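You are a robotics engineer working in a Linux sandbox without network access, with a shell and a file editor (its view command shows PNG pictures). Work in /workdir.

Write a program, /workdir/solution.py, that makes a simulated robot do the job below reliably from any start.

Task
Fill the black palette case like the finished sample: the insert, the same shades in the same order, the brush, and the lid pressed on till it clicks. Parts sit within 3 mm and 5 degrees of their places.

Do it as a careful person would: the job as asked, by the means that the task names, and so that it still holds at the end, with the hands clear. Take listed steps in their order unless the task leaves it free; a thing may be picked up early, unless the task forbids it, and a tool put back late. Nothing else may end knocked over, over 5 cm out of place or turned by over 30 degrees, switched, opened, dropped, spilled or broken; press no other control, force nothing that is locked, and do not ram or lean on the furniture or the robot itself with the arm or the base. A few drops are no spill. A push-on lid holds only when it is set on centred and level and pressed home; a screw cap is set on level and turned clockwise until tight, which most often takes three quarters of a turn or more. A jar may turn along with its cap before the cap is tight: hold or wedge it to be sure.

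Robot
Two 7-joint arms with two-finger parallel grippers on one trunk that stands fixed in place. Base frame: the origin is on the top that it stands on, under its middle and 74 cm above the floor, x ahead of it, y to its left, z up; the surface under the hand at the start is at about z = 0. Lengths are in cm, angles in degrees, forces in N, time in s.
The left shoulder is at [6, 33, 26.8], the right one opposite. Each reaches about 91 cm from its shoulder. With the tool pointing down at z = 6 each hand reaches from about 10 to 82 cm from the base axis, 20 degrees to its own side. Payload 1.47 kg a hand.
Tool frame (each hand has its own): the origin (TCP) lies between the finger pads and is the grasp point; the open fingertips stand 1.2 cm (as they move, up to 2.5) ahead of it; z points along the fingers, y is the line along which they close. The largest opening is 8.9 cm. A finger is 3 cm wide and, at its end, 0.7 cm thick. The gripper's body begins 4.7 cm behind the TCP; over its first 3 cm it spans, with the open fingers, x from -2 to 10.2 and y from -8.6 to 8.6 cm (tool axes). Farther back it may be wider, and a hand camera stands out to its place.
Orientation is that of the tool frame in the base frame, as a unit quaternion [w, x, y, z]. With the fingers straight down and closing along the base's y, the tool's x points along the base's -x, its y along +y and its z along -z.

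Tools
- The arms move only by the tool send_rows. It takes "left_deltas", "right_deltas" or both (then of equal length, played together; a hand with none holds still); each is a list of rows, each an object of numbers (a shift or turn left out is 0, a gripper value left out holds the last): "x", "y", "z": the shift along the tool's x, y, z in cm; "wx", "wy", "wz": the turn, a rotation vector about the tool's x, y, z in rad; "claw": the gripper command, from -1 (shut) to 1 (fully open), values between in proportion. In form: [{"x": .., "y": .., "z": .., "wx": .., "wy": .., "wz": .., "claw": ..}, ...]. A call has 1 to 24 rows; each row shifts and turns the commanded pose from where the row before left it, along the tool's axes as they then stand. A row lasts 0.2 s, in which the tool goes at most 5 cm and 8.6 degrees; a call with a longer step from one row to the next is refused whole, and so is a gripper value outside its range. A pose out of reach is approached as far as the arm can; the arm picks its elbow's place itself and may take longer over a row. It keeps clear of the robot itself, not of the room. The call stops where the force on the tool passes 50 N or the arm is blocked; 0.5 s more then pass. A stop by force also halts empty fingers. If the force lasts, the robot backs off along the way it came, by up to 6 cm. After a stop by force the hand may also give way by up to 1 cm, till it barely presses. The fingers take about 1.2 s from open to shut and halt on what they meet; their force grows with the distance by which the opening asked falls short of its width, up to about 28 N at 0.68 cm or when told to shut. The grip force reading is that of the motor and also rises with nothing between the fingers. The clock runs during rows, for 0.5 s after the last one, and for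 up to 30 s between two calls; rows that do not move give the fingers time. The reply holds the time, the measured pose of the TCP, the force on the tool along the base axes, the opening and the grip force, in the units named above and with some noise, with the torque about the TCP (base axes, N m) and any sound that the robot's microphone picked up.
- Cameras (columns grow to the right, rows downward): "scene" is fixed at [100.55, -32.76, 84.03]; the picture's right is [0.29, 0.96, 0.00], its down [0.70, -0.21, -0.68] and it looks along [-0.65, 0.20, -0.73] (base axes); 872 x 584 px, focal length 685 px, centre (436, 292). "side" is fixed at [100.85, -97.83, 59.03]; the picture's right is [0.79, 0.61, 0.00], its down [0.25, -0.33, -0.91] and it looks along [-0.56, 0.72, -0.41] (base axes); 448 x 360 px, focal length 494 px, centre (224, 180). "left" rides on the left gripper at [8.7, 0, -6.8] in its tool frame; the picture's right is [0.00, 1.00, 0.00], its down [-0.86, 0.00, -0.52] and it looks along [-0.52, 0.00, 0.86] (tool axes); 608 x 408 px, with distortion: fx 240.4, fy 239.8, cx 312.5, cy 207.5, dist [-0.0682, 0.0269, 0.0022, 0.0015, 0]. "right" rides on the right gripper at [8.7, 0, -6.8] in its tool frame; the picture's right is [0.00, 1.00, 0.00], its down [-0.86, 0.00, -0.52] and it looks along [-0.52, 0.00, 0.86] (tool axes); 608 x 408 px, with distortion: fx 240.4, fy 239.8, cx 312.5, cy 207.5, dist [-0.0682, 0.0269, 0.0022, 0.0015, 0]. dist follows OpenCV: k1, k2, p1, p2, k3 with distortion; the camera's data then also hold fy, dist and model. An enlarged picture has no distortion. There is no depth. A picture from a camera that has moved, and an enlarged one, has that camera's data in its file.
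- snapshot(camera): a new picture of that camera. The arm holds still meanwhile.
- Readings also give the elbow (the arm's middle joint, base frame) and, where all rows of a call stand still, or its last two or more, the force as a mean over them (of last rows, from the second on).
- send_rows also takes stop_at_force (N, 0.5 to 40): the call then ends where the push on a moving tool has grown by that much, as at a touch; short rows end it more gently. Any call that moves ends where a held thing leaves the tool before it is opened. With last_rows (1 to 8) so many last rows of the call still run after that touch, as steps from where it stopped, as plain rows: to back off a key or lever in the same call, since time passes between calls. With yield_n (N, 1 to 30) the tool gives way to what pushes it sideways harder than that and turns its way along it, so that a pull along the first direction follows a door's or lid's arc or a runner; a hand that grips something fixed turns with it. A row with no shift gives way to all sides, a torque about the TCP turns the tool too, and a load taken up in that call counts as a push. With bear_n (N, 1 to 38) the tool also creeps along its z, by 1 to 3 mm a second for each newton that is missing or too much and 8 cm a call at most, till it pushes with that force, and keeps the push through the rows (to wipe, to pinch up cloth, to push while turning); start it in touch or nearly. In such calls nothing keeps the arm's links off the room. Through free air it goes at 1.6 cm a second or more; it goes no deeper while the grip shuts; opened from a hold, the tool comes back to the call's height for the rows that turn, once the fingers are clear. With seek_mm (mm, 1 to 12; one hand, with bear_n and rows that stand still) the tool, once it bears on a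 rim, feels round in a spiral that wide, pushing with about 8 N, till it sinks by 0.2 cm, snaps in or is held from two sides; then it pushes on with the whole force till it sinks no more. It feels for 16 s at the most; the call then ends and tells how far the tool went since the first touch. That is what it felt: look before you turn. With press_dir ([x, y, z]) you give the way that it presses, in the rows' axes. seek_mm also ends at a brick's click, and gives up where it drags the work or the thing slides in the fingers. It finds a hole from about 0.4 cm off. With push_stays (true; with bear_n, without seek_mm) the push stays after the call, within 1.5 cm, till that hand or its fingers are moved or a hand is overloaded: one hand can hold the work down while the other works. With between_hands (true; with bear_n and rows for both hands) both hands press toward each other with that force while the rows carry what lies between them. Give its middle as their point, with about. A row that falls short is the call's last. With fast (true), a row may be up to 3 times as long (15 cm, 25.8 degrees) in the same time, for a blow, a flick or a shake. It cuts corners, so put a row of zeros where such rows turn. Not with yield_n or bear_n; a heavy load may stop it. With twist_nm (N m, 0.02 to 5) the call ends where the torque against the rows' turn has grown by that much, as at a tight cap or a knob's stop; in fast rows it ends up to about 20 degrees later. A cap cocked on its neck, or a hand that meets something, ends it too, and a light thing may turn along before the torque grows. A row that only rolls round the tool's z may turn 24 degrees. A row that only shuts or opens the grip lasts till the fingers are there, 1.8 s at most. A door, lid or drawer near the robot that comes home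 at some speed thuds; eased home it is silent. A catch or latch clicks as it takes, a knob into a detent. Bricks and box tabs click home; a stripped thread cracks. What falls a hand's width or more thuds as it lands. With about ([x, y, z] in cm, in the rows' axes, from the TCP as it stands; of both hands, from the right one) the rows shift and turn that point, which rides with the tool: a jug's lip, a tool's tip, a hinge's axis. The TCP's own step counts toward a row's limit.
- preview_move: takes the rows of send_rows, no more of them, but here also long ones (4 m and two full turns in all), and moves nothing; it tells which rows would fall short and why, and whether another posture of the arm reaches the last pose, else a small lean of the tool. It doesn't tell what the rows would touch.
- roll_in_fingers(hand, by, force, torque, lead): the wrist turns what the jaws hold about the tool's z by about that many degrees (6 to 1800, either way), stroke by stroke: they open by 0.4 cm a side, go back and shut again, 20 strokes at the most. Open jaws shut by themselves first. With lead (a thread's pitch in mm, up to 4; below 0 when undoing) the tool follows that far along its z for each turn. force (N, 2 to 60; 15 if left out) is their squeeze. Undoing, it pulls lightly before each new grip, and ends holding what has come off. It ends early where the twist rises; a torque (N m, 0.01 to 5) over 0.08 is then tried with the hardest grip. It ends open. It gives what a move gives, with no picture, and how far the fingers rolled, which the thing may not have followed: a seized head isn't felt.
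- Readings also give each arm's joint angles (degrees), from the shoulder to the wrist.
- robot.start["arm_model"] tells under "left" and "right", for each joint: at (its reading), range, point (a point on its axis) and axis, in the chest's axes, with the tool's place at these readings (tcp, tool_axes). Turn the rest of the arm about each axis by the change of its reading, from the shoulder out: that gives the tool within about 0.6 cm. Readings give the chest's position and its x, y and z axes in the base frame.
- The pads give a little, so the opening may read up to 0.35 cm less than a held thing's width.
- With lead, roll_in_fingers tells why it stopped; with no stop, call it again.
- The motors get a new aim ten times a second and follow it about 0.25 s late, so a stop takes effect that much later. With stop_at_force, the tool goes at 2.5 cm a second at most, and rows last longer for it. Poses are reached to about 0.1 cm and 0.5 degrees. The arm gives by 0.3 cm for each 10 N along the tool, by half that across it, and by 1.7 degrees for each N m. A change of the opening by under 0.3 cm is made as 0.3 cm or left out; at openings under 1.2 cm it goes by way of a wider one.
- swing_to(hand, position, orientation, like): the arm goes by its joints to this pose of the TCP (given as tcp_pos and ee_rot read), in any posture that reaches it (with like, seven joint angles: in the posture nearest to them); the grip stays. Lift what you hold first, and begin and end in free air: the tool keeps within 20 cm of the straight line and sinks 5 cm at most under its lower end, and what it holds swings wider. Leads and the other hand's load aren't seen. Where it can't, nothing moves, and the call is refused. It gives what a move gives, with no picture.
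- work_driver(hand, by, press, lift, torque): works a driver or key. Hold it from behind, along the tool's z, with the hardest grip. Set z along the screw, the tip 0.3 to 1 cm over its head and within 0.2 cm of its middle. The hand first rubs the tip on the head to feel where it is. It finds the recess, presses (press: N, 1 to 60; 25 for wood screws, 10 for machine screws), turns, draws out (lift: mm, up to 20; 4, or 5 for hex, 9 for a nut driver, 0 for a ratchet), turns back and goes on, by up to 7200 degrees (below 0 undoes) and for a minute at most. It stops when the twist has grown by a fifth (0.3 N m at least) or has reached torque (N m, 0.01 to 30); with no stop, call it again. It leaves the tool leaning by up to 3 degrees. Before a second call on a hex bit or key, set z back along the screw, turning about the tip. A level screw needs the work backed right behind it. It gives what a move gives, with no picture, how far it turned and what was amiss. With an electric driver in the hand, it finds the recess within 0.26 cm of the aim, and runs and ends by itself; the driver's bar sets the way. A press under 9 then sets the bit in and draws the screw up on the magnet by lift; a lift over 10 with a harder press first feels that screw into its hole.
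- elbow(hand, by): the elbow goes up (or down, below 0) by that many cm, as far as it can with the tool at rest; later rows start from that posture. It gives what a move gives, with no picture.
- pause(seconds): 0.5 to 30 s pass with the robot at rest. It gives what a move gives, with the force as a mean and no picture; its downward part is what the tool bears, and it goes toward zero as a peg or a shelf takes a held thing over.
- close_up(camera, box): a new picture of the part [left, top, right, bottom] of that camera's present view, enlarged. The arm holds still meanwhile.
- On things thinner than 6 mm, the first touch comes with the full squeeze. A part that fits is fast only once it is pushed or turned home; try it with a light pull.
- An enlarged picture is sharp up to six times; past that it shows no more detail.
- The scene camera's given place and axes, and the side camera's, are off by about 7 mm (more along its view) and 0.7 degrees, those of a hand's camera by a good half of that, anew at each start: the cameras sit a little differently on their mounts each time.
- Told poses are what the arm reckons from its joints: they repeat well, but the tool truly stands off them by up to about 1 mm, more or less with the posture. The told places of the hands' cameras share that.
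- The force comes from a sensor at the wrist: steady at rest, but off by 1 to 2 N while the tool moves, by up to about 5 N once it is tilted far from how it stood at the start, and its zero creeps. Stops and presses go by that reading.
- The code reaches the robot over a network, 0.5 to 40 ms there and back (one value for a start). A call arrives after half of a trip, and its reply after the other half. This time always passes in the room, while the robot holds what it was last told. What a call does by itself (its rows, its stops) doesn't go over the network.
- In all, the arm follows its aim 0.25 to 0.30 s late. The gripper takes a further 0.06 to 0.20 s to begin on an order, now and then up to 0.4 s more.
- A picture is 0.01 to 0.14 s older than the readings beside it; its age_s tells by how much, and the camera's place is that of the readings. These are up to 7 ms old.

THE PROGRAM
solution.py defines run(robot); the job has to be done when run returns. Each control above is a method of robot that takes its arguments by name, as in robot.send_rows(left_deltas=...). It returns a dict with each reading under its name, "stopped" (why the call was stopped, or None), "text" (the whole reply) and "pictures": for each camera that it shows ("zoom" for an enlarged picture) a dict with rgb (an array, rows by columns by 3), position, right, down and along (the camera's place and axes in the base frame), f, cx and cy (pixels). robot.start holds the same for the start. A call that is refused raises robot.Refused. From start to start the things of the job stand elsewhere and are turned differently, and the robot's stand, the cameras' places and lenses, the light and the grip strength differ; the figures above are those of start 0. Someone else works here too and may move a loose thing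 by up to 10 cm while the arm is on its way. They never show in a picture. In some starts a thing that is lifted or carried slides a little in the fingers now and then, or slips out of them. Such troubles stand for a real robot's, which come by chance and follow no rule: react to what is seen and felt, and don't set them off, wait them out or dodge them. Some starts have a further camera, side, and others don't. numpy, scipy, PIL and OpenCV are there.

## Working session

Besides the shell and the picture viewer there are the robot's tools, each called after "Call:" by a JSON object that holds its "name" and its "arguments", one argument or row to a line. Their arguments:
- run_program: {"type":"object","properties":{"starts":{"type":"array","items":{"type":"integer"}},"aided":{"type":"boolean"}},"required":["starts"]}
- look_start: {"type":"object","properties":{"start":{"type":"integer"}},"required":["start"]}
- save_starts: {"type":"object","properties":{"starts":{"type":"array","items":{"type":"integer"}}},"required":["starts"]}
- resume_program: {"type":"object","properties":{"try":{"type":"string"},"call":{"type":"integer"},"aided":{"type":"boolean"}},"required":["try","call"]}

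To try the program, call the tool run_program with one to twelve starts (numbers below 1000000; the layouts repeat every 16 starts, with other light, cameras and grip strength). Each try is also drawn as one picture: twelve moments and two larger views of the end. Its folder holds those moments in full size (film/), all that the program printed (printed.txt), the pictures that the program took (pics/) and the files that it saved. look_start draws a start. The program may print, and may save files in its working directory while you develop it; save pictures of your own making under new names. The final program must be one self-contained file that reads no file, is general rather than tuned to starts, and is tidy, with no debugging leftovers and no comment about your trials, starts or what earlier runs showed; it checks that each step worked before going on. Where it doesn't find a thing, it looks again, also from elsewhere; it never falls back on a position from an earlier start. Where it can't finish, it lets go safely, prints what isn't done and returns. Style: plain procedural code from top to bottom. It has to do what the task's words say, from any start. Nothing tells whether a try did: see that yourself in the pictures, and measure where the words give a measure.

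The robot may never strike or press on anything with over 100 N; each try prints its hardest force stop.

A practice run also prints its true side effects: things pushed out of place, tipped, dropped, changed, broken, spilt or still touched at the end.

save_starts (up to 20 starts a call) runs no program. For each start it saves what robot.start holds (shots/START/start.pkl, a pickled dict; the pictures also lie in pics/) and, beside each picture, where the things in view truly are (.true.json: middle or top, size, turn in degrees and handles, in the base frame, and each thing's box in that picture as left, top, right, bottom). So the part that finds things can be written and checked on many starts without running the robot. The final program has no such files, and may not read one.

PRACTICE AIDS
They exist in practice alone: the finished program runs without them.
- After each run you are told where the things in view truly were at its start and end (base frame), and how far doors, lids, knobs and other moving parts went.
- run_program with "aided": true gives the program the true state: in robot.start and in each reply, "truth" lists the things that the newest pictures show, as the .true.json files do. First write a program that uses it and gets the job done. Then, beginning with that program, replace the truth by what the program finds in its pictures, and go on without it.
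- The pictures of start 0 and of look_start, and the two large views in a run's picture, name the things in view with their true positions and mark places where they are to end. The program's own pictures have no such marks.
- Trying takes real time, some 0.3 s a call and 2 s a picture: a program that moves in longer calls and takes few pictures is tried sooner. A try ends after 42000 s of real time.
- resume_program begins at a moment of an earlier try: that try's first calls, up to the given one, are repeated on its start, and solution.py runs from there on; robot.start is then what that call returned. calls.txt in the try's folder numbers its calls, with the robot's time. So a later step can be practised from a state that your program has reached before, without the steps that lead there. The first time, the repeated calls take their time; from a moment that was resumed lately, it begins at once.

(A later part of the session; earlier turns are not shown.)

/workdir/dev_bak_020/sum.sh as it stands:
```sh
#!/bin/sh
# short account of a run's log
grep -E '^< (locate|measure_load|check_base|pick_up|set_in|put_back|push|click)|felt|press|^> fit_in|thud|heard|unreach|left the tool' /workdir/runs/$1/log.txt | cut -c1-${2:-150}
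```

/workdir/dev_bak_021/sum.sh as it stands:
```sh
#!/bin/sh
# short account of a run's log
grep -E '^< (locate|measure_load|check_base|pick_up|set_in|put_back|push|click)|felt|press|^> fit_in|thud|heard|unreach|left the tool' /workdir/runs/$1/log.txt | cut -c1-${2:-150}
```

```bash
cd /workdir && cat dev/p6_work.py
```

```text
# ---------------------------------------------------------------- handling parts

def seat_of(job, part):
    return at_height(levelled(part.base.pose), job.rim) @ part.seat


def squared(kind, pose, like):
    """The pose without the turn that the part's shape leaves open: a pan's heading, the brush's roll."""
    if kind == "pan":
        return pose @ frame(yaw=heading(like) - heading(pose))
    if kind == "brush":
        return frame(*pose[:3, 3], heading(pose), -np.degrees(np.arcsin(pose[2, 0])))
    return turned_like(pose, like) if kind == "lid" else pose


def choose_grip(job, part, failed):
    """A tool pose and an opening with room for the fingers, in reach and unlike the grips that failed."""
    _, width, above, _ = SIZE[part.kind]
    pose = squared(part.kind, part.pose, job.aim)
    # The hand follows a long part's tilt. It takes a leaning pan from straight above, across its level diameter.
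    plane = pose if lean(pose) > 2.5 and part.kind != "pan" else levelled(pose)
    middle = np.r_[-0.2 * pose[:2, 2], 0] if part.kind == "pan" else np.zeros(3)
    turns = range(0, 360, 15 if part.kind == "pan" else 180)
    shifts = {"pan": [0], "brush": [0, -1, 1, -2.5]}.get(part.kind, [0, -1.5, 1.5, -3, 3, -4.5, 4.5])
    height = above - GRIP_DEPTH[part.kind] + tip_reach(width)
    options = []
    for turn, shift, room in product(turns, shifts, (0.7, 0.35)):
        grip = frame(*middle) @ plane @ frame(x=shift, z=height, yaw=turn) @ DOWN
        fingers = transform(grip, finger_points(width + 2 * room))
        crowding = np.clip(skyline(job, fingers, 0.3, part) - fingers[:, 2], 0, None).max()
        slant = max(0.0, abs(grip[:3, 1] @ pose[:3, 2]) - 0.04)
        again = sum(gap(grip, old)[0] < 1.2 and gap(grip, old)[1] < 40 for old in failed)
        swivel = abs(wrap(heading(grip) - heading(job.aim))) / 100
        if abs(wrist_turn(grip)[0]) < 155:
            options.append((20 * (crowding + slant) + 3 * again + 0.3 * abs(shift) - room + swivel, grip, room))
    for _, grip, room in sorted(options, key=lambda option: option[0]):
        if reachable(job, grip):
            return grip, width + 2 * room, inv(grip) @ pose
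    raise GiveUp(f"the {part.name} is out of reach")


def holds(job, part):
    return -0.35 < opening(job) - SIZE[part.kind][1] < 0.25


def clings(job, part):
    """Does a picture show the part still hanging on one of the open fingers?"""
    width = SIZE[part.kind][1]
    lift = tip_reach(opening(job)) - tip_reach(width)
    poses = [tool_pose(job.reply) @ frame(y=side * (opening(job) - width) / 2, z=lift) @ job.in_hand for side in (-1, 1)]
    view = look_at(job, np.vstack([corners(part.kind, pose, 0.5) for pose in poses]))
    fits = [fit_part(job, [view], part.kind, guess, 0.4, 0.1, 2.0) for guess in poses]
    return any(quality > 0.8 and gap(pose, guess)[0] < 0.6 for (pose, quality), guess in zip(fits, poses))


def let_go(job, room):
    """Open by this much a side with the fingertips keeping their height, and rise.

    A part that clings to a finger is set down, gripped and let go of once more.
    """
    part, place = job.held, job.aim
    width = SIZE[part.kind][1]
    for _ in range(4):
        for wider in width + room * np.array([0.5, 1.0, 1.5, 2.0]):
            set_opening(job, wider, max(0.0, tip_reach(opening(job)) - tip_reach(wider)) if width > 4 else 0.0)
        job.held = None
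        rise(job)
        if not clings(job, part):
            return
        set_opening(job, width - 0.8)
        lower(job, place, 3)
    raise GiveUp(f"the {part.name} clings to the fingers")


def pick_up(job, part, failed):
    """Grip the part and lift it a little. A grip that fails is added to the failed ones."""
    grip, span, in_hand = choose_grip(job, part, failed)
    set_opening(job, span)
    if travel(job, grip @ frame(z=-2.5)) and send(job, grip @ frame(z=-1.0), 0.5, stop_at_force=4):
        lower(job, grip, 3)
    short = to_vector(inv(tool_pose(job.reply)) @ grip)[2]
    if short < GRIP_DEPTH[part.kind] - 0.15:
        set_opening(job, SIZE[part.kind][1] - 0.8)
        if holds(job, part):
            job.held, job.in_hand, job.clicked = part, frame(z=short) @ in_hand, False
            if part.first_grip is None:
                part.first_grip, part.first_place = grip, part.pose
            rise(job, 1.5)
            return True
        set_opening(job, span)
    failed.append(grip)
    rise(job)
    return False


def put_back(job):
    """Set what is held down where it was first taken from. False if nothing is held or it slips out."""
    part = job.held
    if part is None:
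        return False
    goal = frame(*(part.first_place - part.first_grip @ job.in_hand)[:3, 3]) @ part.first_grip
    if holds(job, part):
        travel(job, frame(z=1.5) @ goal)
    if holds(job, part):
        lower(job, at_height(job.aim, goal[2, 3]), 3)
    part.pose = tool_pose(job.reply) @ job.in_hand
    if holds(job, part):
        let_go(job, 0.7)
        return True
    part.pose, job.held = at_height(levelled(part.pose), levels_for(job, part).min()), None
    rise(job)
    return False


def measure_load(job, part):
    """See how the part sits in the fingers now. True if the picture shows it."""
    guess = tool_pose(job.reply) @ job.in_hand
    view = look_at(job, corners(part.kind, guess, 1.0))
    slides, z_spread = ([0.0], 0.12) if part.kind in ("pan", "brush") else ([0.0, 0.5], 1.0)
    pose = recognise(job, view, part, guess, guess[2, 3] - np.array(slides), z_spread)
    if pose is None or gap(pose, guess)[0] > 3 or not holds(job, part):
        return False
    job.in_hand = inv(view.tool) @ squared(part.kind, pose, guess)
    return True


def check_base(job, part):
    """Look past the load, or through the clear lid, at the case or the insert. True if it is still in its place."""
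    base = part.base
    view = look_at(job, corners(base.kind, base.pose, 0.9))
    length, width, above, below = SIZE[part.kind]
    view.screens = [(view.tool @ job.in_hand @ frame(z=z), (length / 2 + 0.2, width / 2 + 0.2))
                    for z in (above, -below) if part is not job.lid]
    pose, quality = fit_part(job, [view], base.kind, base.pose, 0.3, 0.05 if base is job.case else 0.2, 0.3, min_sides=1)
    if quality < GOOD_FIT or apart(pose, base.pose) > 0.25:
        return False
    if base is job.insert:
        base.pose = pose
    return True


def hand_at_seat(job, part):
    """The tool pose that puts the held part on its seat."""
    seat = seat_of(job, part)
    if part.kind == "pan":
        return easier_way(seat) @ DOWN @ frame(*-job.in_hand[:3, 3])
    if part is job.lid:
        seat = turned_like(seat, easier_way(seat) @ DOWN @ job.in_hand)
    return seat @ inv(job.in_hand)


def lookout(job, part):
    """Where the load is looked at: over its seat or, for a part as wide as the case, away from the sample."""
    pose = hand_at_seat(job, part)
    if part.kind in ("insert", "lid"):
        away = -np.sign(transform(inv(job.case.pose), job.sample[:3, 3])[1])
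        eye = transform(frame(*transform(part.base.pose, (0, 8.0 * away, 0)), heading(pose)), (7.6, 0, 0))
        pose = hand_for_eye(job, eye, heading(pose))
    return at_height(pose, safe_height(job, pose, pose))


def set_in(job, part):
    """Carry the held part to its seat and let go of it there. False if it did not get there."""
    for _ in range(3):
        if not (travel(job, lookout(job, part)) and holds(job, part) and measure_load(job, part)):
            return False
        if part is job.lid and not travel(job, frame(z=1.7) @ hand_at_seat(job, part)):
            return False
        if not check_base(job, part):
            return False
        goal = hand_at_seat(job, part)
        if not travel(job, frame(z=1.7) @ goal):
            return False
        # The insert fits tightly, so it is only started here and pushed home with the fingertips.
        short, force = (0.35, 5) if part is job.insert else (-0.05, 3)
        lower(job, frame(z=short) @ goal, force)
        if not holds(job, part):
            return False
        if tool_pose(job.reply)[2, 3] - goal[2, 3] < 0.8:
            part.pose = seat_of(job, part)
            let_go(job, 1.1)
            return True
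        rise(job, 2.0)
    return False


def in_place(job, part):
    """Does the part, as last seen, lie in its seat or squarely over it?"""
    off = inv(seat_of(job, part)) @ part.pose
    x, y, z = off[:3, 3]
    skew = abs(wrap(heading(turned_like(off, np.eye(4)) if part is job.lid else off)))
    if part.kind == "pan":
        return np.hypot(x, y) < 0.25 and abs(z) < 0.2 and lean(off) < 4
    if part is job.brush:
        return abs(x) < 0.7 and abs(y) < 0.25 and skew < 2
    return np.hypot(x, y) < 0.25 and abs(z) < 0.9 and skew < 2


def nudge_into_well(job, pan):
    """Slide a pan that rides on its well's edge to the middle, by closing the fingers about that middle."""
    seat = seat_of(job, pan)
    x, y = pan.pose[:2, 3] - seat[:2, 3]
    span = SIZE["pan"][1] + 2 * np.hypot(x, y) + 1.0
    goal = easier_way(frame(*seat[:3, 3], np.degrees(np.arctan2(y, x)) + 90))
    goal = goal @ frame(z=0.14 + tip_reach(SIZE["pan"][1])) @ DOWN
    set_opening(job, span)
    if travel(job, frame(z=1.5) @ goal) and lower(job, goal, 3):
        set_opening(job, SIZE["pan"][1] - 0.4)
        set_opening(job, span)
    rise(job)


def press(job, done):
    """Push with growing force, giving way sideways, until done says so; then ease off."""
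    reached = False
    for force in (8, 14, 20, 26, 32, 38, 38):
        x, y, _ = 0.012 * job.aim[:3, :3].T @ job.reply["right_wrist_force"]
        play(job, [{"x": float(x), "y": float(y)}] + [{"z": 0}] * 7, bear_n=force)
        reached = done()
        if reached or job.reply["stopped"]:
            break
    play(job, [{"z": 0}] * 8, bear_n=1)
    job.aim = tool_pose(job.reply)
    return reached


def push_insert_home(job):
    """Press the insert down until the fingertips feel its top at the height it has on the case's floor."""
    seat = seat_of(job, job.insert)
    for x in (0, -4.6, 4.6, 0):
        touched = touch_down(job, seat @ frame(x, -0.5))
        if touched:
            press(job, lambda: tip_height(job) < seat[2, 3] + 0.02)
        home = touched and x == 0 and tip_height(job) < seat[2, 3] + 0.1
        rise(job)
        if home:
            job.insert.pose = seat
            return True
    return False


def brush_lies_low(job):
    """Feel that both halves of the brush are down in the slot."""
    top = seat_of(job, job.brush) @ frame(z=SIZE["brush"][2])
    for x in (-3.2, 3.0):
        low = touch_down(job, top @ frame(x)) and tip_height(job) < top[2, 3] + 0.2
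        rise(job)
        if not low:
            return False
    return True


def click_lid_shut(job):
    """Press on the lid until it is heard to click and is felt to be down."""
    top = seat_of(job, job.lid) @ frame(z=SIZE["lid"][2])
    for x in (0, -4, 4):
        clicked = touch_down(job, top @ frame(x)) and press(job, lambda: job.clicked)
        down = tip_height(job) < top[2, 3] + 0.25
        rise(job)
        if clicked and down:
            return True
    return False


def finish_off(job, part):
    """Press home or feel a part that lies in its place. True if it is all the way down."""
    if part is job.insert:
        return push_insert_home(job)
    if part is job.brush:
        return brush_lies_low(job)
    if part is job.lid:
        return click_lid_shut(job)
    return True


def fit_in(job, part):
    """Bring the part into its seat, looking after each try whether it is there."""
    failed = []
    locate(job, part.base)
    for _ in range(TRIES):
        locate(job, part)
        if in_place(job, part) and finish_off(job, part):
            part.done = True
            return
        if part.kind == "pan" and apart(part.pose, seat_of(job, part)) < 1.5:
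            nudge_into_well(job, part)
        elif pick_up(job, part, failed) and set_in(job, part):
            continue
        # The case is not measured again while the insert may be lying across it.
        if put_back(job) or part is not job.insert:
            locate(job, part.base)
    raise GiveUp(f"the {part.name} will not go into its place")


def withdraw(job):
    try:
        put_back(job)
    except GiveUp as trouble:
        print(f"Trouble in letting go: {trouble}.")
    move(job, at_height(job.aim, max(job.aim[2, 3], 22.0)))


def run(robot):
    lens, hand = robot.start["pictures"]["right"], tool_pose(robot.start)
    job = SimpleNamespace(robot=robot, reply=robot.start, aim=hand, held=None, in_hand=None, clicked=False,
                          lens=lens, mount=inv(hand) @ camera_pose(lens), correction=np.eye(4), screens=[],
                          rim=WORK_AREA[2], sample=None)
    job.things = [new_thing(kind, kind) for kind in ("case", "insert", "brush", "lid")]
    job.case, job.insert, job.brush, job.lid = job.things
    parts = [job.insert, new_thing("shades", "pan"), job.brush, job.lid]
    try:
        park_left_arm(job)
        find_case(job)
        feel_height(job)
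        parts = plan(job)
        for part in parts:
            fit_in(job, part)
        print("Done: the case is filled like the sample and its lid has clicked shut.")
    except (GiveUp, robot.Refused) as trouble:
        print(f"Stopped: {trouble}. Not done: {', '.join(part.name for part in parts if not part.done)}.")
    withdraw(job)
```

```bash
cd /workdir && cat dev/p5_look.py
```

```text
# ---------------------------------------------------------------- looking for things

def new_thing(name, kind, pose=None, colour=None):
    return SimpleNamespace(name=name, kind=kind, pose=pose, colour=colour, base=None, seat=None,
                           first_grip=None, first_place=None, done=False)


def has_its_colour(job, thing, view, pose):
    """Is the insert white, the brush's ferrule golden, a pan nearer to its shade than to others or an empty well?"""
    if thing is job.brush:
        ferrule = list(product(np.linspace(*FERRULE, 10), np.linspace(-0.3, 0.3, 5), [0.15]))
        return np.sum(goldness(colours_at(view, transform(pose, [ferrule]), job.correction)) > 0.45) > 8
    if thing is job.insert:
        face = [(x, y, 0) for x in np.linspace(-7, 7, 15) for y in (-2.3, -0.9, 2.35)]
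        blue = colours_at(view, transform(pose, [face]), job.correction)[..., 2]
        return np.sum(blue > 0.8 * np.median(view.rgb[..., 2])) > 0.6 * np.isfinite(blue).sum()
    if thing.kind != "pan" or thing is job.held:
        return True
    colour = powder_colour(view, pose, job.correction)
    rivals = [other for other in job.things if other.kind == "pan"]
    if covers(job.insert, pose[:3, 3], 0):
        rivals.append(job.insert)
    nearest = min(rivals, key=lambda rival: shade_gap(rival.colour, colour))
    return nearest is thing and shade_gap(thing.colour, colour) < 0.4


def sightings(job, view, thing, levels):
    """Rough poses of what may be the thing in this picture, the likeliest first."""
    hits = [hit for z in levels for hit in candidates(job, view, thing.kind, z)]
    found = []
    for _, pose in sorted(hits, key=lambda hit: -hit[0]):
        if all(apart(pose, other) > 1 for other in found) and has_its_colour(job, thing, view, pose):
            found.append(pose)
    return found


def recognise(job, view, thing, guess, levels, z_spread):
    """The thing's pose in a close picture, at the guess or else anywhere in it; None if it is not there."""
    def fit_from(start):
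        pose, quality = fit_part(job, [view], thing.kind, start, 0.55, z_spread, TILT_SPREAD[thing.kind])
        return pose, quality * (abs(pose[2, 3] - start[2, 3]) < 1.6 and has_its_colour(job, thing, view, pose))

    def best(fits):
        return max(fits, key=lambda fit: fit[1])

    pose, quality = fit_from(guess)
    if quality < 0.9:
        starts = [start for z in levels for start in sightings(job, view, thing, [z])[:2]]
        pose, quality = best([(pose, quality), *map(fit_from, starts)])
    if quality < 0.9:
        pose, quality = best([(pose, quality), fit_from(pose)])
    if quality < GOOD_FIT:
        return None
    if thing is job.insert:
        return facing_its_wells(job, view, pose)
    return pose if thing is job.brush else turned_like(pose, guess)


def levels_for(job, thing):
    return job.rim + np.array(LEVELS[thing.kind])


def view_from_above(job, kind, pose, yaw, aside):
    """A close picture of a part at this pose, from over its end and a little aside; None if out of reach."""
    goal = hand_for_eye(job, transform(frame(*pose[:3, 3], yaw), (7.8, aside, 13.5)), yaw)
    goal = at_height(goal, max(goal[2, 3], safe_height(job, goal, goal)))
    if reachable(job, goal) and travel(job, goal):
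        return look_at(job, corners(kind, pose, 1.3))
    return None


def close_look(job, thing, guess):
    """Look at the guess twice from just above it, from either end, and note the thing's pose if it is there."""
    ahead = heading(easier_way(levelled(job.case.pose if thing.kind == "pan" else guess)))
    for yaw in (ahead, ahead + 180):
        first = view_from_above(job, thing.kind, guess, yaw, 2.2)
        pose = first and recognise(job, first, thing, guess, levels_for(job, thing), 1.0)
        second = pose is not None and view_from_above(job, thing.kind, pose, yaw, -2.2)
        if not second:
            continue
        pose, quality = fit_part(job, [first, second], thing.kind, pose, 0.4, 1.0, TILT_SPREAD[thing.kind])
        if quality > GOOD_FIT:
            thing.pose = pose
            if thing.kind == "pan":
                thing.colour = powder_colour(second, pose, job.correction)
            elif thing is job.insert and thing.colour is None:
                thing.colour = powder_colour(second, pose @ frame(*WELLS[2]), job.correction)
            return True
    return False


def wide_views(job, spot=None):
    """Pictures from high up: first of the spot, then all along the bench, from ever other places."""
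    case = easier_way(levelled(job.case.pose))
    stations = [] if spot is None else [(spot, 28, 0), (spot, 34, 180)]
    stations += [(transform(case, (x, y, 0)), 36, turn)
                 for y, turn in ((0, 180), (-10, 0), (10, 0)) for x in (-24, -8, 8, 24)]
    for place, height, turn in stations:
        goal = hand_for_eye(job, (*place[:2], job.rim + height), heading(case) + turn, 14)
        if reachable(job, goal) and travel(job, goal):
            yield take_picture(job, VIEW_PAST_FINGERS)


def locate(job, thing):
    """Measure the thing from close by: where it was last, or else wherever wider looks show it."""
    set_opening(job, FULL_OPENING)
    if thing.pose is not None and close_look(job, thing, thing.pose):
        return
    for view in wide_views(job, None if thing.pose is None else thing.pose[:3, 3]):
        for pose in sightings(job, view, thing, levels_for(job, thing))[:2]:
            if close_look(job, thing, turned_like(pose, thing.pose) if thing is job.case else pose):
                return
    raise GiveUp(f"the {thing.name} is nowhere to be seen")


# ---------------------------------------------------------------- getting ready

def calibrate_camera(job, guess):
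    """Fit the case and the camera's seat on the hand to views from all round. True if the case is there."""
    stations = [((7, 0, 16), 0, 0), ((7, 5, 16), 0, 0), ((7, -5, 16), 0, 0), ((2, 0, 22), 0, 20),
                ((-7, 0, 16), 180, 0), ((-7, 5, 16), 180, 0), ((-7, -5, 16), 180, 0), ((-2, 0, 22), 180, 20),
                ((0, 2, 20), 90, 20), ((0, -2, 20), -90, 20)]
    goals = [hand_for_eye(job, transform(guess, eye), heading(guess) + yaw, tilt) for eye, yaw, tilt in stations]
    views = []
    for goal in sorted(goals, key=lambda goal: -wrist_turn(goal)[0]):
        if abs(wrist_turn(goal)[0]) < 140 and reachable(job, goal) and travel(job, goal):
            views.append(look_at(job, corners("case", guess, 1.8)))
    if len(views) < 5:
        return False
    pose, quality = fit_part(job, views, "case", guess, 1.2, 2.0, 0.3, calibrate=True)
    if quality < 0.8:
        job.correction = np.eye(4)
        return False
    job.case.pose, job.rim = levelled(pose), pose[2, 3]
    return True


def find_case(job):
    for shift, yaw in (((0, 0), 45), ((-12, 12), 90), ((10, -12), 0), ((0, 0), -45)):
        if swing(job, hand_for_eye(job, WORK_AREA + (*shift, 42), yaw, 20)):
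            view = take_picture(job, WHOLE_VIEW)
            for _, guess in candidates(job, view, "case", job.rim)[:2]:
                pose, quality = fit_part(job, [view], "case", guess, 0.8, 0.5, 0.5)
                if quality > GOOD_FIT and calibrate_camera(job, levelled(pose)):
                    return
    raise GiveUp("the case is nowhere to be seen")


def touch_down(job, spot):
    """Set the shut fingers down on this level spot. True if they met it at about its height."""
    goal = easier_way(levelled(spot)) @ frame(z=tip_reach(0)) @ DOWN
    if not travel(job, frame(z=1.8) @ goal):
        return False
    set_opening(job, 0)
    return not lower(job, frame(z=-0.6) @ goal, 3) and tip_height(job) < spot[2, 3] + 0.9


def rise(job, by=3.0):
    if not move(job, frame(z=by) @ job.aim, 0.6):
        raise GiveUp("the hand cannot rise")


def feel_height(job):
    """Touch the case's floor, and make the camera's heights agree with the fingertips'."""
    locate(job, job.case)
    floor = job.case.pose @ frame(z=-CASE_DEPTH)
    if not touch_down(job, floor):
        raise GiveUp("the case's floor is not where it was seen")
    offset = tip_height(job) - floor[2, 3]
    job.correction = inv(job.mount) @ frame(z=-offset) @ job.mount @ job.correction
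    job.case.pose = frame(z=offset) @ job.case.pose
    job.rim = job.case.pose[2, 3]
    rise(job)
    set_opening(job, FULL_OPENING)


def sample_in(job, view):
    """The pose of the sample's insert in this picture, or None."""
    for _, row in candidates(job, view, "sample", job.rim + SAMPLE_HEIGHT + 0.4)[:2]:
        guesses = [row @ frame(yaw=yaw, roll=roll) @ frame(y=-WELLS[0][1])
                   for yaw in (0, 180) for roll in (SAMPLE_TILT, -SAMPLE_TILT)]
        pose, quality = max((fit_part(job, [view], "insert", guess, 0.5, 0.5, 2.0) for guess in guesses), key=lambda fit: fit[1])
        if quality > GOOD_FIT:
            return facing_its_wells(job, view, pose)
    return None


def read_sample(job, rough):
    """Look at the sample from several sides. Returns each look's five shades, and which way its brush points."""
    looks, gold = [], 0.0
    for turn, back in ((-40, 8), (0, 13), (40, 8)):
        way = frame(*rough[:3, 3], np.degrees(np.arctan2(rough[1, 2], rough[0, 2])) + turn)
        goal = hand_for_eye(job, transform(way, (back, 0, 22)), heading(way), 10)
        if not (reachable(job, goal) and travel(job, goal)):
            continue
        view = look_at(job, corners("case", rough, 1.5))
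        pose, quality = fit_part(job, [view], "insert", rough, 0.6, 1.0, 3.0)
        if quality > GOOD_FIT:
            job.sample = pose
            looks.append([powder_colour(view, pose @ frame(x, y), job.correction) for x, y in WELLS])
            ends = np.array([[(side * x, SLOT_Y, 0) for x in np.linspace(2.8, 5.4, 20)] for side in (1, -1)])
            ahead, behind = np.nan_to_num(goldness(colours_at(view, transform(pose, ends), job.correction))).mean(axis=1)
            gold += ahead - behind
    return looks, 0 if gold > 0 else 180


def note_things(job, view, best):
    """Note where this picture shows the insert, the brush, the lid and any pans not met before."""
    for thing in (job.insert, job.brush, job.lid):
        for score, pose in candidates(job, view, thing.kind, levels_for(job, thing)[0])[:1]:
            if score > best.get(thing.name, 0):
                best[thing.name], thing.pose = score, pose
    for score, pose in candidates(job, view, "pan", job.rim + LEVELS["pan"][0]):
        if score > 0.78 and not any(covers(thing, pose[:3, 3], 0.5) for thing in job.things if thing.pose is not None):
            job.things.append(new_thing("spare pan", "pan", pose, powder_colour(view, pose, job.correction)))


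def survey(job):
    """Find the sample and the parts. Returns the pans in the sample's order, and its brush's heading."""
    views, best, looks, brush_turn, noted = [], {}, [], 0, 0
    for view in wide_views(job):
        views.append(view)
        if len(views) < 4:
            continue
        for seen in sorted(views[noted:], key=lambda seen: apart(seen.told, job.case.pose)):
            rough = None if looks else sample_in(job, seen)
            if rough is not None:
                looks, brush_turn = read_sample(job, rough)
        if not looks:
            continue
        job.screens[:] = [(job.sample @ frame(z=0.3), (8.7, 3.4))]
        for seen in views[noted:]:
            note_things(job, seen, best)
        noted = len(views)
        pans = [thing for thing in job.things if thing.kind == "pan"][:12]
        if len(pans) >= len(WELLS):
            order, misfit = min((match_shades(look, [pan.colour for pan in pans]) for look in looks), key=lambda match: match[1])
            if misfit < 35:
                return [pans[i] for i in order], brush_turn
    raise GiveUp("the sample's shades are not all among the pans" if looks else "the sample is nowhere to be seen")


def plan(job):
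    """The parts in the order of the work, each with its seat: on its base, at a height over the case's rim."""
    pans, brush_turn = survey(job)
    job.case.pose = turned_like(job.case.pose, job.sample)
    job.insert.base, job.insert.seat = job.case, frame(z=INSERT_TOP)
    for number, (pan, well) in enumerate(zip(pans, WELLS), 1):
        pan.name, pan.base = f"shade {number}", job.insert
        pan.seat = frame(*well, INSERT_TOP + SIZE["pan"][3] - WELL_DEPTH)
    job.brush.base = job.lid.base = job.insert
    job.brush.seat = frame(0, SLOT_Y, INSERT_TOP + SIZE["brush"][3] - SLOT_DEPTH, brush_turn)
    job.lid.seat = frame(z=SIZE["lid"][3])
    # The nearest wells are filled first, so that no pan is carried over an empty well of another shade.
    if sum(transform(inv(job.case.pose), pan.pose[:3, 3])[0] for pan in pans) > 0:
        pans.reverse()
    return [job.insert, *pans, job.brush, job.lid]
```

```bash
cd /workdir && cat dev/p3_see.py dev/p4_find.py
```

```text
# ---------------------------------------------------------------- pictures

def camera_pose(picture):
    axes = np.column_stack([picture["right"], picture["down"], picture["along"]])
    return from_vector(np.r_[picture["position"], Rotation.from_matrix(axes).as_rotvec()])


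def hand_for_eye(job, eye, yaw, tilt=0.0):
    """The tool pose that brings the camera to this place. Tilt turns its view downward."""
    pose = frame(yaw=yaw) @ DOWN @ frame(pitch=tilt)
    return frame(*(eye - (pose @ job.mount @ job.correction)[:3, 3])) @ pose


def take_picture(job, box):
    job.reply = job.robot.pause(seconds=0.5)
    picture = job.robot.close_up(camera="right", box=[int(edge) for edge in box])["pictures"]["zoom"]
    return SimpleNamespace(rgb=picture["rgb"].astype(np.float32), told=camera_pose(picture), f=picture["f"],
                           centre=np.array([picture["cx"], picture["cy"]]), tool=tool_pose(job.reply),
                           opening=opening(job), screens=job.screens)


def look_at(job, points):
    """An enlarged picture that takes in these points."""
    lens = job.lens
    local = transform(inv(tool_pose(job.reply) @ job.mount @ job.correction), points)
    rays = np.clip(local[:, :2] / np.maximum(local[:, 2:], 1.0), -1.5, 1.5)
    pixels = rays * lens["f"] + (lens["cx"], lens["cy"])
    limit = np.array(lens["rgb"].shape[1::-1])
    half = limit * np.clip(np.max(np.ptp(pixels, axis=0) / limit), 1 / 6, 1) / 2
    middle = np.clip((pixels.min(0) + pixels.max(0)) / 2, half, limit - half)
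    return take_picture(job, np.r_[middle - half, middle + half])


def project(view, points, correction):
    local = transform(inv(view.told @ correction), points)
    return view.centre + view.f * local[..., :2] / np.maximum(local[..., 2:], 1e-3)


def hidden(view, points, correction):
    """Which points lie behind the fingers, or in line with one of the view's screening rectangles."""
    camera = (view.told @ correction)[:3, 3]
    eye = transform(inv(view.tool), camera)
    rays = transform(inv(view.tool), points) - eye
    half, tip = view.opening / 2, tip_reach(view.opening)
    covered = np.zeros(rays.shape[:-1], bool)
    for x in (1.6, 0.8, 0.0, -0.8, -1.6):
        share = (x - eye[0]) / np.minimum(rays[..., 0], -1e-6)
        y, z = np.abs(eye[1] + share * rays[..., 1]), eye[2] + share * rays[..., 2]
        finger = (y > half - 0.15) & (y < half + 1.6) & (z < tip + 0.15)
        linkage = (y > half - 0.4) & (z < tip - 3.4)
        covered |= (share < 1) & (finger | linkage)
    for pose, half_size in view.screens:
        eye = transform(inv(pose), camera)
        rays = transform(inv(pose), points) - eye
        spots = eye[:2] + rays[..., :2] * eye[2] / np.maximum(-rays[..., 2:], 1e-6)
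        covered |= np.all(np.abs(spots) < half_size, axis=-1)
    return covered


def colours_at(view, points, correction):
    """The colours seen at an array of points; NaN where the picture does not show them."""
    pixels = (project(view, points, correction) - 0.5).astype(np.float32)
    colours = cv2.remap(view.rgb, pixels.reshape(len(points), -1, 2), None, cv2.INTER_LINEAR,
                        borderValue=(np.nan,) * 3).reshape(points.shape)
    colours[hidden(view, points, correction)] = np.nan
    return colours


def woodness(rgb):
    return rgb[..., 0] - 0.82 * rgb[..., 2]


def hue(rgb):
    light = np.log(rgb + 8)
    return light - light.mean(axis=-1, keepdims=True)


def goldness(rgb):
    return np.log((rgb[..., 0] + 8) / (rgb[..., 2] + 8))


# ---------------------------------------------------------------- measuring a part by its edges

def rectangle_edges(kind, eye):
    """The case's and the insert's outer edges, or the inner edges of the lid's band, as the eye sees them."""
    length, width, _, below = SIZE[kind]
    signal, corner = {"case": (woodness, 2.0),
                      "insert": (lambda rgb: -rgb[..., 2], 0.4),
                      "lid": (lambda rgb: 160 * goldness(rgb), 0.4)}[kind]
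    edges = []
    for out, along, half, span in (((1, 0, 0), (0, 1, 0), length / 2, width / 2),
                                   ((0, 1, 0), (1, 0, 0), width / 2, length / 2)):
        for outward in (np.array(out), -np.array(out)):
            facing = (eye @ outward - half) / eye[2]
            points = half * outward + np.outer(np.linspace(corner - span, span - corner, 36 if span > 4 else 18), along)
            if kind == "lid":
                points -= BAND_THICKNESS * outward + (0, 0, below * (facing < 0))
            # A black wall that faces the eye mirrors the board, which leaves no clear edge.
            if kind != "case" or facing < 0.02:
                edges.append((points, outward, along, signal))
    return edges


def pan_edges(colour):
    """Four quarters of the powder's outline: going outward, the first place where its hue ends."""
    def left_behind(rgb):
        change = norm(hue(rgb) - hue(colour), axis=-1) / max(norm(hue(colour)), 0.15)
        return 100 * np.maximum.accumulate(np.minimum(change, 0.85), axis=1)

    edges = []
    for angles in np.radians(np.arange(-42, 318, 6)).reshape(4, -1):
        outward = np.column_stack([np.cos(angles), np.sin(angles), 0 * angles])
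        edges.append((POWDER_RADIUS * outward, outward, np.cross((0, 0, 1), outward), left_behind))
    return edges


def brush_edges(eye):
    """Both flanks of the handle and its ferrule, the handle's end, and where the two meet."""
    def past_the_black(rgb):
        light = np.minimum.accumulate(np.log(rgb[:, ::-1, 0] + 8), axis=1)[:, ::-1]
        return 40 * np.minimum(light, light[:, :1] + 0.7)

    def flank(rgb):
        return np.where(stations[:, None] < FERRULE[0], rgb[..., 0], -100 * goldness(rgb))

    radius, end, axis = SIZE["brush"][1] / 2, -SIZE["brush"][0] / 2, np.array([1.0, 0, 0])
    stations = np.r_[np.linspace(-4.8, FERRULE[0] - 0.4, 30), np.linspace(FERRULE[0] + 0.4, FERRULE[1] - 0.3, 8)]
    facing = eye * (0, 1, 1) / norm(eye[1:])
    side = np.cross(axis, facing)
    angles = np.linspace(-0.8, 0.8, 9)
    arc = np.outer(np.cos(angles), facing) + np.outer(np.sin(angles), side)
    tangent = np.cross(axis, arc)
    return [(np.outer(stations, axis) + radius * side, side, np.cross(facing, side), flank),
            (np.outer(stations, axis) - radius * side, -side, np.cross(side, facing), flank),
            (FERRULE[0] * axis + radius * arc, axis, tangent, lambda rgb: rgb[..., 0] - rgb[..., 2]),
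            (end * axis + 0.2 * arc * np.sign(eye[0] - end), -axis, tangent, past_the_black)]


def find_edges(view, kind, pose, correction, reach):
    """Search across each edge of the part, out to reach, for where the picture shows it."""
    eye = (inv(pose) @ view.told @ correction)[:3, 3]
    if kind == "pan":
        edges = pan_edges(powder_colour(view, pose, correction))
    else:
        edges = brush_edges(eye) if kind == "brush" else rectangle_edges(kind, eye)
    across = np.linspace(-reach, reach, 41)
    pitch = across[1] - across[0]
    found = []
    for number, (points, outward, along, signal) in enumerate(edges):
        outward, along = np.broadcast_to(outward, points.shape), np.broadcast_to(along, points.shape)
        strips = (points[:, None, None] + across[:, None, None] * outward[:, None, None]
                  + np.linspace(-0.08, 0.08, 5)[:, None] * along[:, None, None])
        profile = signal(colours_at(view, transform(pose, strips), correction).mean(axis=2))
        pixel = np.median(norm(points - eye, axis=1)) / view.f
        blur = max(0.7, 0.9 * pixel / pitch)
        slope = gaussian_filter1d(profile, blur, axis=1, order=1, mode="nearest") * blur * 2.5
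        seen = np.isfinite(slope).all(axis=1)
        slope = np.nan_to_num(slope)
        peak = (slope * (1 - 0.4 * (across / reach) ** 2))[:, 1:-1].argmax(axis=1) + 1
        before, top, after = (slope[np.arange(len(points)), peak + k] for k in (-1, 0, 1))
        offset = across[peak] + pitch * np.clip(0.5 * (after - before) / np.maximum(2 * top - before - after, 1e-6), -1, 1)
        spot = project(view, transform(pose, points + offset[:, None] * outward), correction)
        tangent = project(view, transform(pose, points + offset[:, None] * outward + 0.01 * along), correction) - spot
        normal = tangent[:, ::-1] * (1, -1) / norm(tangent, axis=1, keepdims=True)
        found.append(np.column_stack([points, spot, normal * pixel, top > 7, 0 * top + number])[seen])
    return np.vstack(found + [np.zeros((0, 9))])


def powder_colour(view, pose, correction):
    """The colour in the middle of a pan, from its darker half so that glare does not count."""
    x, y = np.meshgrid(np.linspace(-0.65, 0.65, 12), np.linspace(-0.65, 0.65, 12))
    colours = colours_at(view, transform(pose, np.dstack([x, y, 0 * x])), correction).reshape(-1, 3)
    colours = colours[np.isfinite(colours).all(axis=1)]
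    if len(colours) < 20:
        return np.full(3, 128.0)
    return np.median(colours[np.argsort(colours.sum(axis=1))[:len(colours) // 2]], axis=0)


def edge_errors(view, edges, pose, correction):
    return ((project(view, transform(pose, edges[:, :3]), correction) - edges[:, 3:5]) * edges[:, 5:7]).sum(axis=1)


def fit_part(job, views, kind, guess, reach, z_spread, tilt_spread, calibrate=False, min_sides=2):
    """Fit the part's pose to its edges, and with calibrate also the camera's seat on the hand.

    Returns the pose and, from 0 to 1, how well the edges bear it out.
    """
    # Glare makes a pan look larger, and the dark slot the brush's handle, by a swell of its own in each view.
    over_slot = kind == "brush" and covers(job.insert, guess[:3, 3], 0)
    swell_limit = 0.1 if kind == "pan" else 0.25 if over_slot else 0.0
    extras = [0.6] * 3 + [0.012] * 3 if calibrate else [0.4 * swell_limit] * len(views) * (swell_limit > 0)
    slack = {"brush": 0.1, "lid": 0.045}.get(kind, 0.03)
    turn = np.radians([tilt_spread, tilt_spread, 0.01 if kind == "pan" else 20.0])
    spread = np.r_[2 * reach, 2 * reach, z_spread, turn, extras]
    state = np.zeros(len(spread))

    def unpack(state):
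        return guess @ from_vector(state[:6]), from_vector(state[6:]) if calibrate else job.correction

    def errors(state):
        swells = np.clip(state[6:], -swell_limit, swell_limit) if swell_limit else np.zeros(len(views))
        return np.concatenate([edge_errors(view, found, *unpack(state)) - swell * (found[:, 0] < FERRULE[0] - 0.1)
                               for view, found, swell in zip(views, edges, swells)])

    def residuals(state):
        misses = errors(state) * strong / max(width / 8, slack / 2)
        return np.r_[np.sign(misses) * np.sqrt(np.log1p(misses ** 2)) / 3, state / spread]

    finest = max(0.12, 2 * slack, 2.2 * norm(views[0].told[:3, 3] - guess[:3, 3]) / views[0].f)
    for width in np.maximum(reach * np.array([1, 0.6, 0.3, 0]), finest):
        edges = [find_edges(view, kind, *unpack(state), width) for view in views]
        strong, sides = np.vstack(edges)[:, 7:].T
        state = least_squares(residuals, state, x_scale=spread, max_nfev=25).x
    pose, job.correction = unpack(state)
    good = strong * (np.abs(errors(state)) < slack + 0.4 * norm(np.vstack(edges)[:, 5:7], axis=1))
    shares = sorted(good[sides == side].mean() for side in np.unique(sides) if np.sum(sides == side) >= 4)
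    if len(shares) < min_sides:
        return pose, 0.0
    return pose, (np.mean(shares) + shares[int(len(shares) > 3)]) / 2


# ---------------------------------------------------------------- finding parts in a top view

def top_view(job, view, z):
    """The picture laid onto the level plane at height z: colours, their places, and which were seen."""
    eye = view.told @ job.correction
    rows, columns = view.rgb.shape[:2]
    pixels = np.array([(0, 0), (columns, 0), (0, rows), (columns, rows)])
    rays = np.c_[(pixels - view.centre) / view.f, np.ones(4)] @ eye[:3, :3].T
    spots = eye[:2, 3] + rays[:, :2] * (z - eye[2, 3]) / np.minimum(rays[:, 2:], -0.5)
    cells = round(min(norm(spots - spots.mean(axis=0), axis=1).max() + 3, 45) / CELL)
    x, y = np.meshgrid(*(middle + CELL * np.arange(-cells, cells + 1) for middle in spots.mean(axis=0)))
    points = np.dstack([x, y, np.full_like(x, z)])
    rgb = colours_at(view, points, job.correction)
    seen = np.isfinite(rgb[..., 0])
    nearest = distance_transform_edt(~seen, return_distances=False, return_indices=True)
    return np.nan_to_num(rgb[tuple(nearest)]), points, seen


def patch_reader(image):
    """A function giving, for every cell at once, the mean over a box at an offset from that cell."""
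    blurred = {}

    def patch(x, y, length, width):
        size = tuple(2 * int(side / CELL / 2) + 1 for side in (length, width))
        if size not in blurred:
            blurred[size] = cv2.blur(image, size)
        return np.roll(blurred[size], (-round(y / CELL), -round(x / CELL)), axis=(0, 1))
    return patch


def round_the_sides(kind, contrast):
    """Score of a rectangle: the contrast of its sides, the weaker ones counting most."""
    length, width = SIZE[kind][:2]

    def score(patch):
        sides = []
        for s in (-1, 1):
            sides.append(contrast(lambda out, thick: patch(s * (length / 2 + out), 0, thick, width - 1)))
            for x in (-length / 4, length / 4):
                sides.append(contrast(lambda out, thick: patch(x, s * (width / 2 + out), length / 2 - 1, thick)))
        return 0.6 * np.min(sides, axis=0) + 0.4 * np.mean(sides, axis=0)
    return score


def brush_score(patch):
    """A dark handle that ends where it should, with a golden ferrule ahead of it."""
    def stands_out(x, length):
        return patch(x, 0, length, 0.4) - np.maximum(patch(x, -0.7, length, 0.4), patch(x, 0.7, length, 0.4))
    handle = [stands_out(-2.7, 4.0), stands_out(1.1, 2.2), patch(-5.3, 0, 0.7, 0.4) - patch(-6.5, 0, 0.7, 0.4)]
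    return np.minimum(np.min(handle, axis=0)[..., 0], 0.2 + 2 * stands_out(4.0, 2.8)[..., 1])


def row_score(patch):
    return np.sort([patch(x, 0, 0.3, 0.3) for x, _ in WELLS], axis=0)[:4].mean(axis=0)


def disc_scores(rgb):
    """Near 1 where a disc of a pan's size has one colour and differs from all around it."""
    patch = patch_reader(rgb)
    middle = patch(0, 0, 1.0, 1.0)
    scores = []
    for angle in np.radians(np.arange(0, 360, 30)):
        inner, outer = (patch(r * np.cos(angle), r * np.sin(angle), 0.4, 0.4) for r in (0.85, 1.6))
        scores.append(np.minimum(norm(outer - inner, axis=2), 45) - 0.7 * np.minimum(norm(inner - middle, axis=2), 80))
    return np.sort(scores, axis=0)[1:9].mean(axis=0) / 45


def best_turn(image, score, angles):
    """For every cell, the best score over these headings, and that heading."""
    size = image.shape[1::-1]
    best, best_angle = np.full(image.shape[:2], -np.inf), np.zeros(image.shape[:2])
    for angle in angles:
        turn = cv2.getRotationMatrix2D(((size[0] - 1) / 2, (size[1] - 1) / 2), float(angle), 1.0)
        turned = cv2.warpAffine(image, turn, size, borderMode=cv2.BORDER_REPLICATE)
        scores = cv2.warpAffine(score(patch_reader(turned)), turn, size, flags=cv2.WARP_INVERSE_MAP | cv2.INTER_LINEAR)
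        best_angle[scores > best] = angle
        best = np.maximum(best, scores)
    return best, best_angle


def candidates(job, view, kind, z):
    """Scores and rough poses of what looks like this kind of part at height z, the likeliest first."""
    rgb, points, seen = top_view(job, view, z)
    half_turn = range(0, 180, 2)
    if kind == "pan":
        scores, angles, floor = disc_scores(rgb), np.zeros(seen.shape), 0.45
    elif kind == "sample":
        (scores, angles), floor = best_turn(disc_scores(rgb), row_score, half_turn), 0.3
    elif kind == "case":
        step = round_the_sides(kind, lambda strip: strip(0.6, 0.6) - strip(-0.9, 1.4))
        (scores, angles), floor = best_turn(np.log(np.maximum(woodness(rgb), 10)), step, half_turn), 0.3
    elif kind == "insert":
        step = round_the_sides(kind, lambda strip: strip(-0.25, 0.3) - strip(0.35, 0.3))
        (scores, angles), floor = best_turn(np.log(rgb[..., 2] + 8), step, half_turn), 0.08
    elif kind == "lid":
        lines = cv2.dilate(cv2.morphologyEx(goldness(rgb), cv2.MORPH_TOPHAT, np.ones((5, 5))), np.ones((3, 3)))
        ridge = round_the_sides(kind, lambda strip: strip(0, 0.3) - (strip(-0.8, 0.3) + strip(0.7, 0.3)) / 2)
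        (scores, angles), floor = best_turn(np.minimum(8 * lines, 1) * seen, ridge, half_turn), 0.12
    else:
        dark_and_gold = np.dstack([-np.log(rgb[..., 0] + 8), goldness(rgb)])
        (scores, angles), floor = best_turn(dark_and_gold, brush_score, range(0, 360, 3)), 0.25
    scores[~seen] = 0
    found = []
    while scores.max() > floor and len(found) < (16 if kind == "pan" else 3):
        cell = np.unravel_index(scores.argmax(), scores.shape)
        found.append((scores[cell], frame(*points[cell], angles[cell])))
        scores[norm(points - points[cell], axis=2) < 2] = 0
    return found


def facing_its_wells(job, view, pose):
    """The insert's pose or its half turn, whichever has the wells' rims where they are seen."""
    angles = np.radians(np.arange(0, 360, 10))
    ring = np.column_stack([np.cos(angles), np.sin(angles), 0 * angles])
    rings = np.array([[(x, y, 0) + r * ring for x, y in WELLS] for r in np.linspace(1.1, 1.5, 9)])

    def rim_contrast(option):
        steps = np.ptp(colours_at(view, transform(option, rings), job.correction).mean(axis=-1), axis=0)
        return np.nansum(np.minimum(steps, 25)) / max(np.isfinite(steps).sum(), 1)
    return max((pose, pose @ frame(yaw=180)), key=rim_contrast)


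def shade_gap(known, seen):
    """How unlike a known colour the seen one is, allowing for shadow and for overexposure."""
    gains = np.geomspace(0.3, 2.0, 60)
    lit = np.minimum(np.outer(gains, known), 254)
    dimming = np.log(np.mean(lit + 8, axis=1) / np.mean(seen + 8))
    return norm([norm(hue(lit) - hue(seen), axis=1), dimming, 0.2 * np.log(gains)], axis=0).min()


def match_shades(wanted, offered):
    """Which offered colour is each wanted one? The sample's lid dims them all alike and adds a haze."""
    orders = np.array(list(permutations(range(len(offered)), len(wanted))))
    x = np.array(offered)[orders].reshape(len(orders), -1)
    x -= x.mean(axis=1, keepdims=True)
    y = np.ravel(wanted) - np.mean(wanted)
    gain = np.clip(x @ y / (x * x).sum(axis=1), 0.4, 1.3)
    misfit = norm((y - gain[:, None] * x).reshape(len(orders), -1, 3), axis=2)
    best = norm(misfit, axis=1).argmin()
    return orders[best], misfit[best].max()
```

```bash
cd /workdir && ls runs/030_start48 runs/030_start48/film; ls runs/030_start48/pics | tail -30; cat dev/sum.sh dev/multi.py; tail -40 runs/030_start48/log.txt | cut -c1-200; cat runs/030_start48/printed.txt | tail
```

```text
runs/030_start48:
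D.pkl
calls.txt
film
film.png
log.txt
pics
printed.txt
solution.py

runs/030_start48/film:
00_0s.png
01_23s.png
02_54s.png
03_82s.png
04_131s.png
05_166s.png
06_219s.png
07_273s.png
08_336s.png
09_416s.png
10_547s.png
11_678s.png
632_zoom.json
632_zoom.png
637_zoom.json
637_zoom.png
641_zoom.json
641_zoom.png
645_zoom.json
645_zoom.png
649_zoom.json
649_zoom.png
653_zoom.json
653_zoom.png
657_zoom.json
657_zoom.png
662_zoom.json
662_zoom.png
666_zoom.json
666_zoom.png
670_zoom.json
670_zoom.png
674_zoom.json
674_zoom.png
678_zoom.json
678_zoom.png
682_zoom.json
682_zoom.png
686_zoom.json
686_zoom.png
690_zoom.json
690_zoom.png
#!/bin/sh
# short account of a run's log
grep -E '^< (locate|measure_load|check_base|pick_up|set_in|put_back|push|click|nudge|clings.*True)|felt|press|^> fit_in|thud|heard|unreach|left the tool' /workdir/runs/$1/log.txt | cut -c1-${2:-150}
import sys; sys.path.insert(0,'/workdir/dev')
from pics import *
ims=[]; cache={}
for a in sys.argv[3:]:
    r,ns=a.split(':'); D=cache.setdefault(r,None) or load(r); cache[r]=D
    for n in ns.split(','):
        im=D['views'][int(n)].rgb.astype(np.uint8); cv2.putText(im,r[-7:]+':'+n,(5,25),0,0.8,(255,0,0),2); ims.append(im)
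sheet(ims,int(sys.argv[1]),float(sys.argv[2]))
    shade [214. 187. 154.] [239. 121.  57.] 0.44 False
    shade [220. 192. 158.] [239. 121.  57.] 0.44 False
    shade [248. 239. 226.] [239. 121.  57.] 0.59 False
    shade [172. 145. 115.] [239. 121.  57.] 0.50 False
    shade [207. 180. 147.] [239. 121.  57.] 0.45 False
    shade [216. 189. 155.] [239. 121.  57.] 0.44 False
    shade [175. 148. 119.] [239. 121.  57.] 0.50 False
    shade [228. 200. 164.] [239. 121.  57.] 0.43 False
    shade [204. 179. 146.] [239. 121.  57.] 0.45 False
  t675 send (57.38 -21.33 28.81 y-45.3 t14.0)  err [ 0.28 -0.04  0.02] [-0.15  0.13 -0.26] F [0.7, -0.3, 0.7] w 8.88 
    cand pan 91 2.5 0.96(53.5 -28.3 0) 0.95(49.5 -24.2 0) 0.94(48.6 -33.2 0) 0.93(41.7 -20.9 0) 0.78(51.3 -18.4 0) 0.63(43.6 -19.7 0) 0.56(62.5 -27.8 0) 0.51(46.8 -19.9 0) 0.49(70.5 -26.8 0)
    cand pan 91 1.3 0.97(53.2 -28.3 0) 0.96(49.0 -24.1 0) 0.96(48.1 -33.4 0) 0.94(40.9 -20.8 0) 0.81(51.0 -18.1 0) 0.68(43.2 -19.6 0) 0.57(62.7 -28.0 0) 0.49(38.5 -23.1 0) 0.49(70.8 -26.7 0)
    shade [139.  91.  70.] [239. 121.  57.] 0.49 False
    shade [ 89. 164. 101.] [239. 121.  57.] 0.84 False
    shade [139.  91.  70.] [239. 121.  57.] 0.49 False
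    shade [ 81. 120. 202.] [239. 121.  57.] 1.27 False
    shade [ 89. 164. 101.] [239. 121.  57.] 0.84 False
    shade [240. 155. 176.] [239. 121.  57.] 0.62 False
    shade [ 81. 120. 202.] [239. 121.  57.] 1.27 False
    shade [240. 154. 176.] [239. 121.  57.] 0.62 False
    shade [188. 182. 179.] [239. 121.  57.] 0.61 False
    shade [188. 182. 179.] [239. 121.  57.] 0.61 False
    shade [247. 242. 234.] [239. 121.  57.] 0.62 False
    shade [246. 241. 233.] [239. 121.  57.] 0.62 False
    shade [205. 171. 131.] [239. 121.  57.] 0.40 False
    shade [209. 172. 130.] [239. 121.  57.] 0.39 False
    shade [164. 135. 100.] [239. 121.  57.] 0.49 False
    shade [203. 176. 143.] [239. 121.  57.] 0.45 False
    shade [226. 197. 158.] [239. 121.  57.] 0.42 False
    shade [226. 197. 158.] [239. 121.  57.] 0.42 False
    shade [202. 176. 143.] [239. 121.  57.] 0.45 False
    shade [199. 172. 138.] [239. 121.  57.] 0.45 False
    shade [216. 188. 153.] [239. 121.  57.] 0.43 False
    shade [165. 136. 101.] [239. 121.  57.] 0.49 False
    shade [216. 189. 153.] [239. 121.  57.] 0.43 False
    shade [199. 172. 138.] [239. 121.  57.] 0.44 False
> put_back 
< put_back  False  t676
  t678 send (57.38 -21.33 28.81 y-45.3 t14.0)  err [ 0.32 -0.06  0.03] [-0.24 -0.08 -0.27] F [0.4, -0.4, 0.3] w 8.88 
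cpu 68.707064029
Stopped: the shade 4 is nowhere to be seen. Not done: shade 4, shade 5, brush, lid.
```

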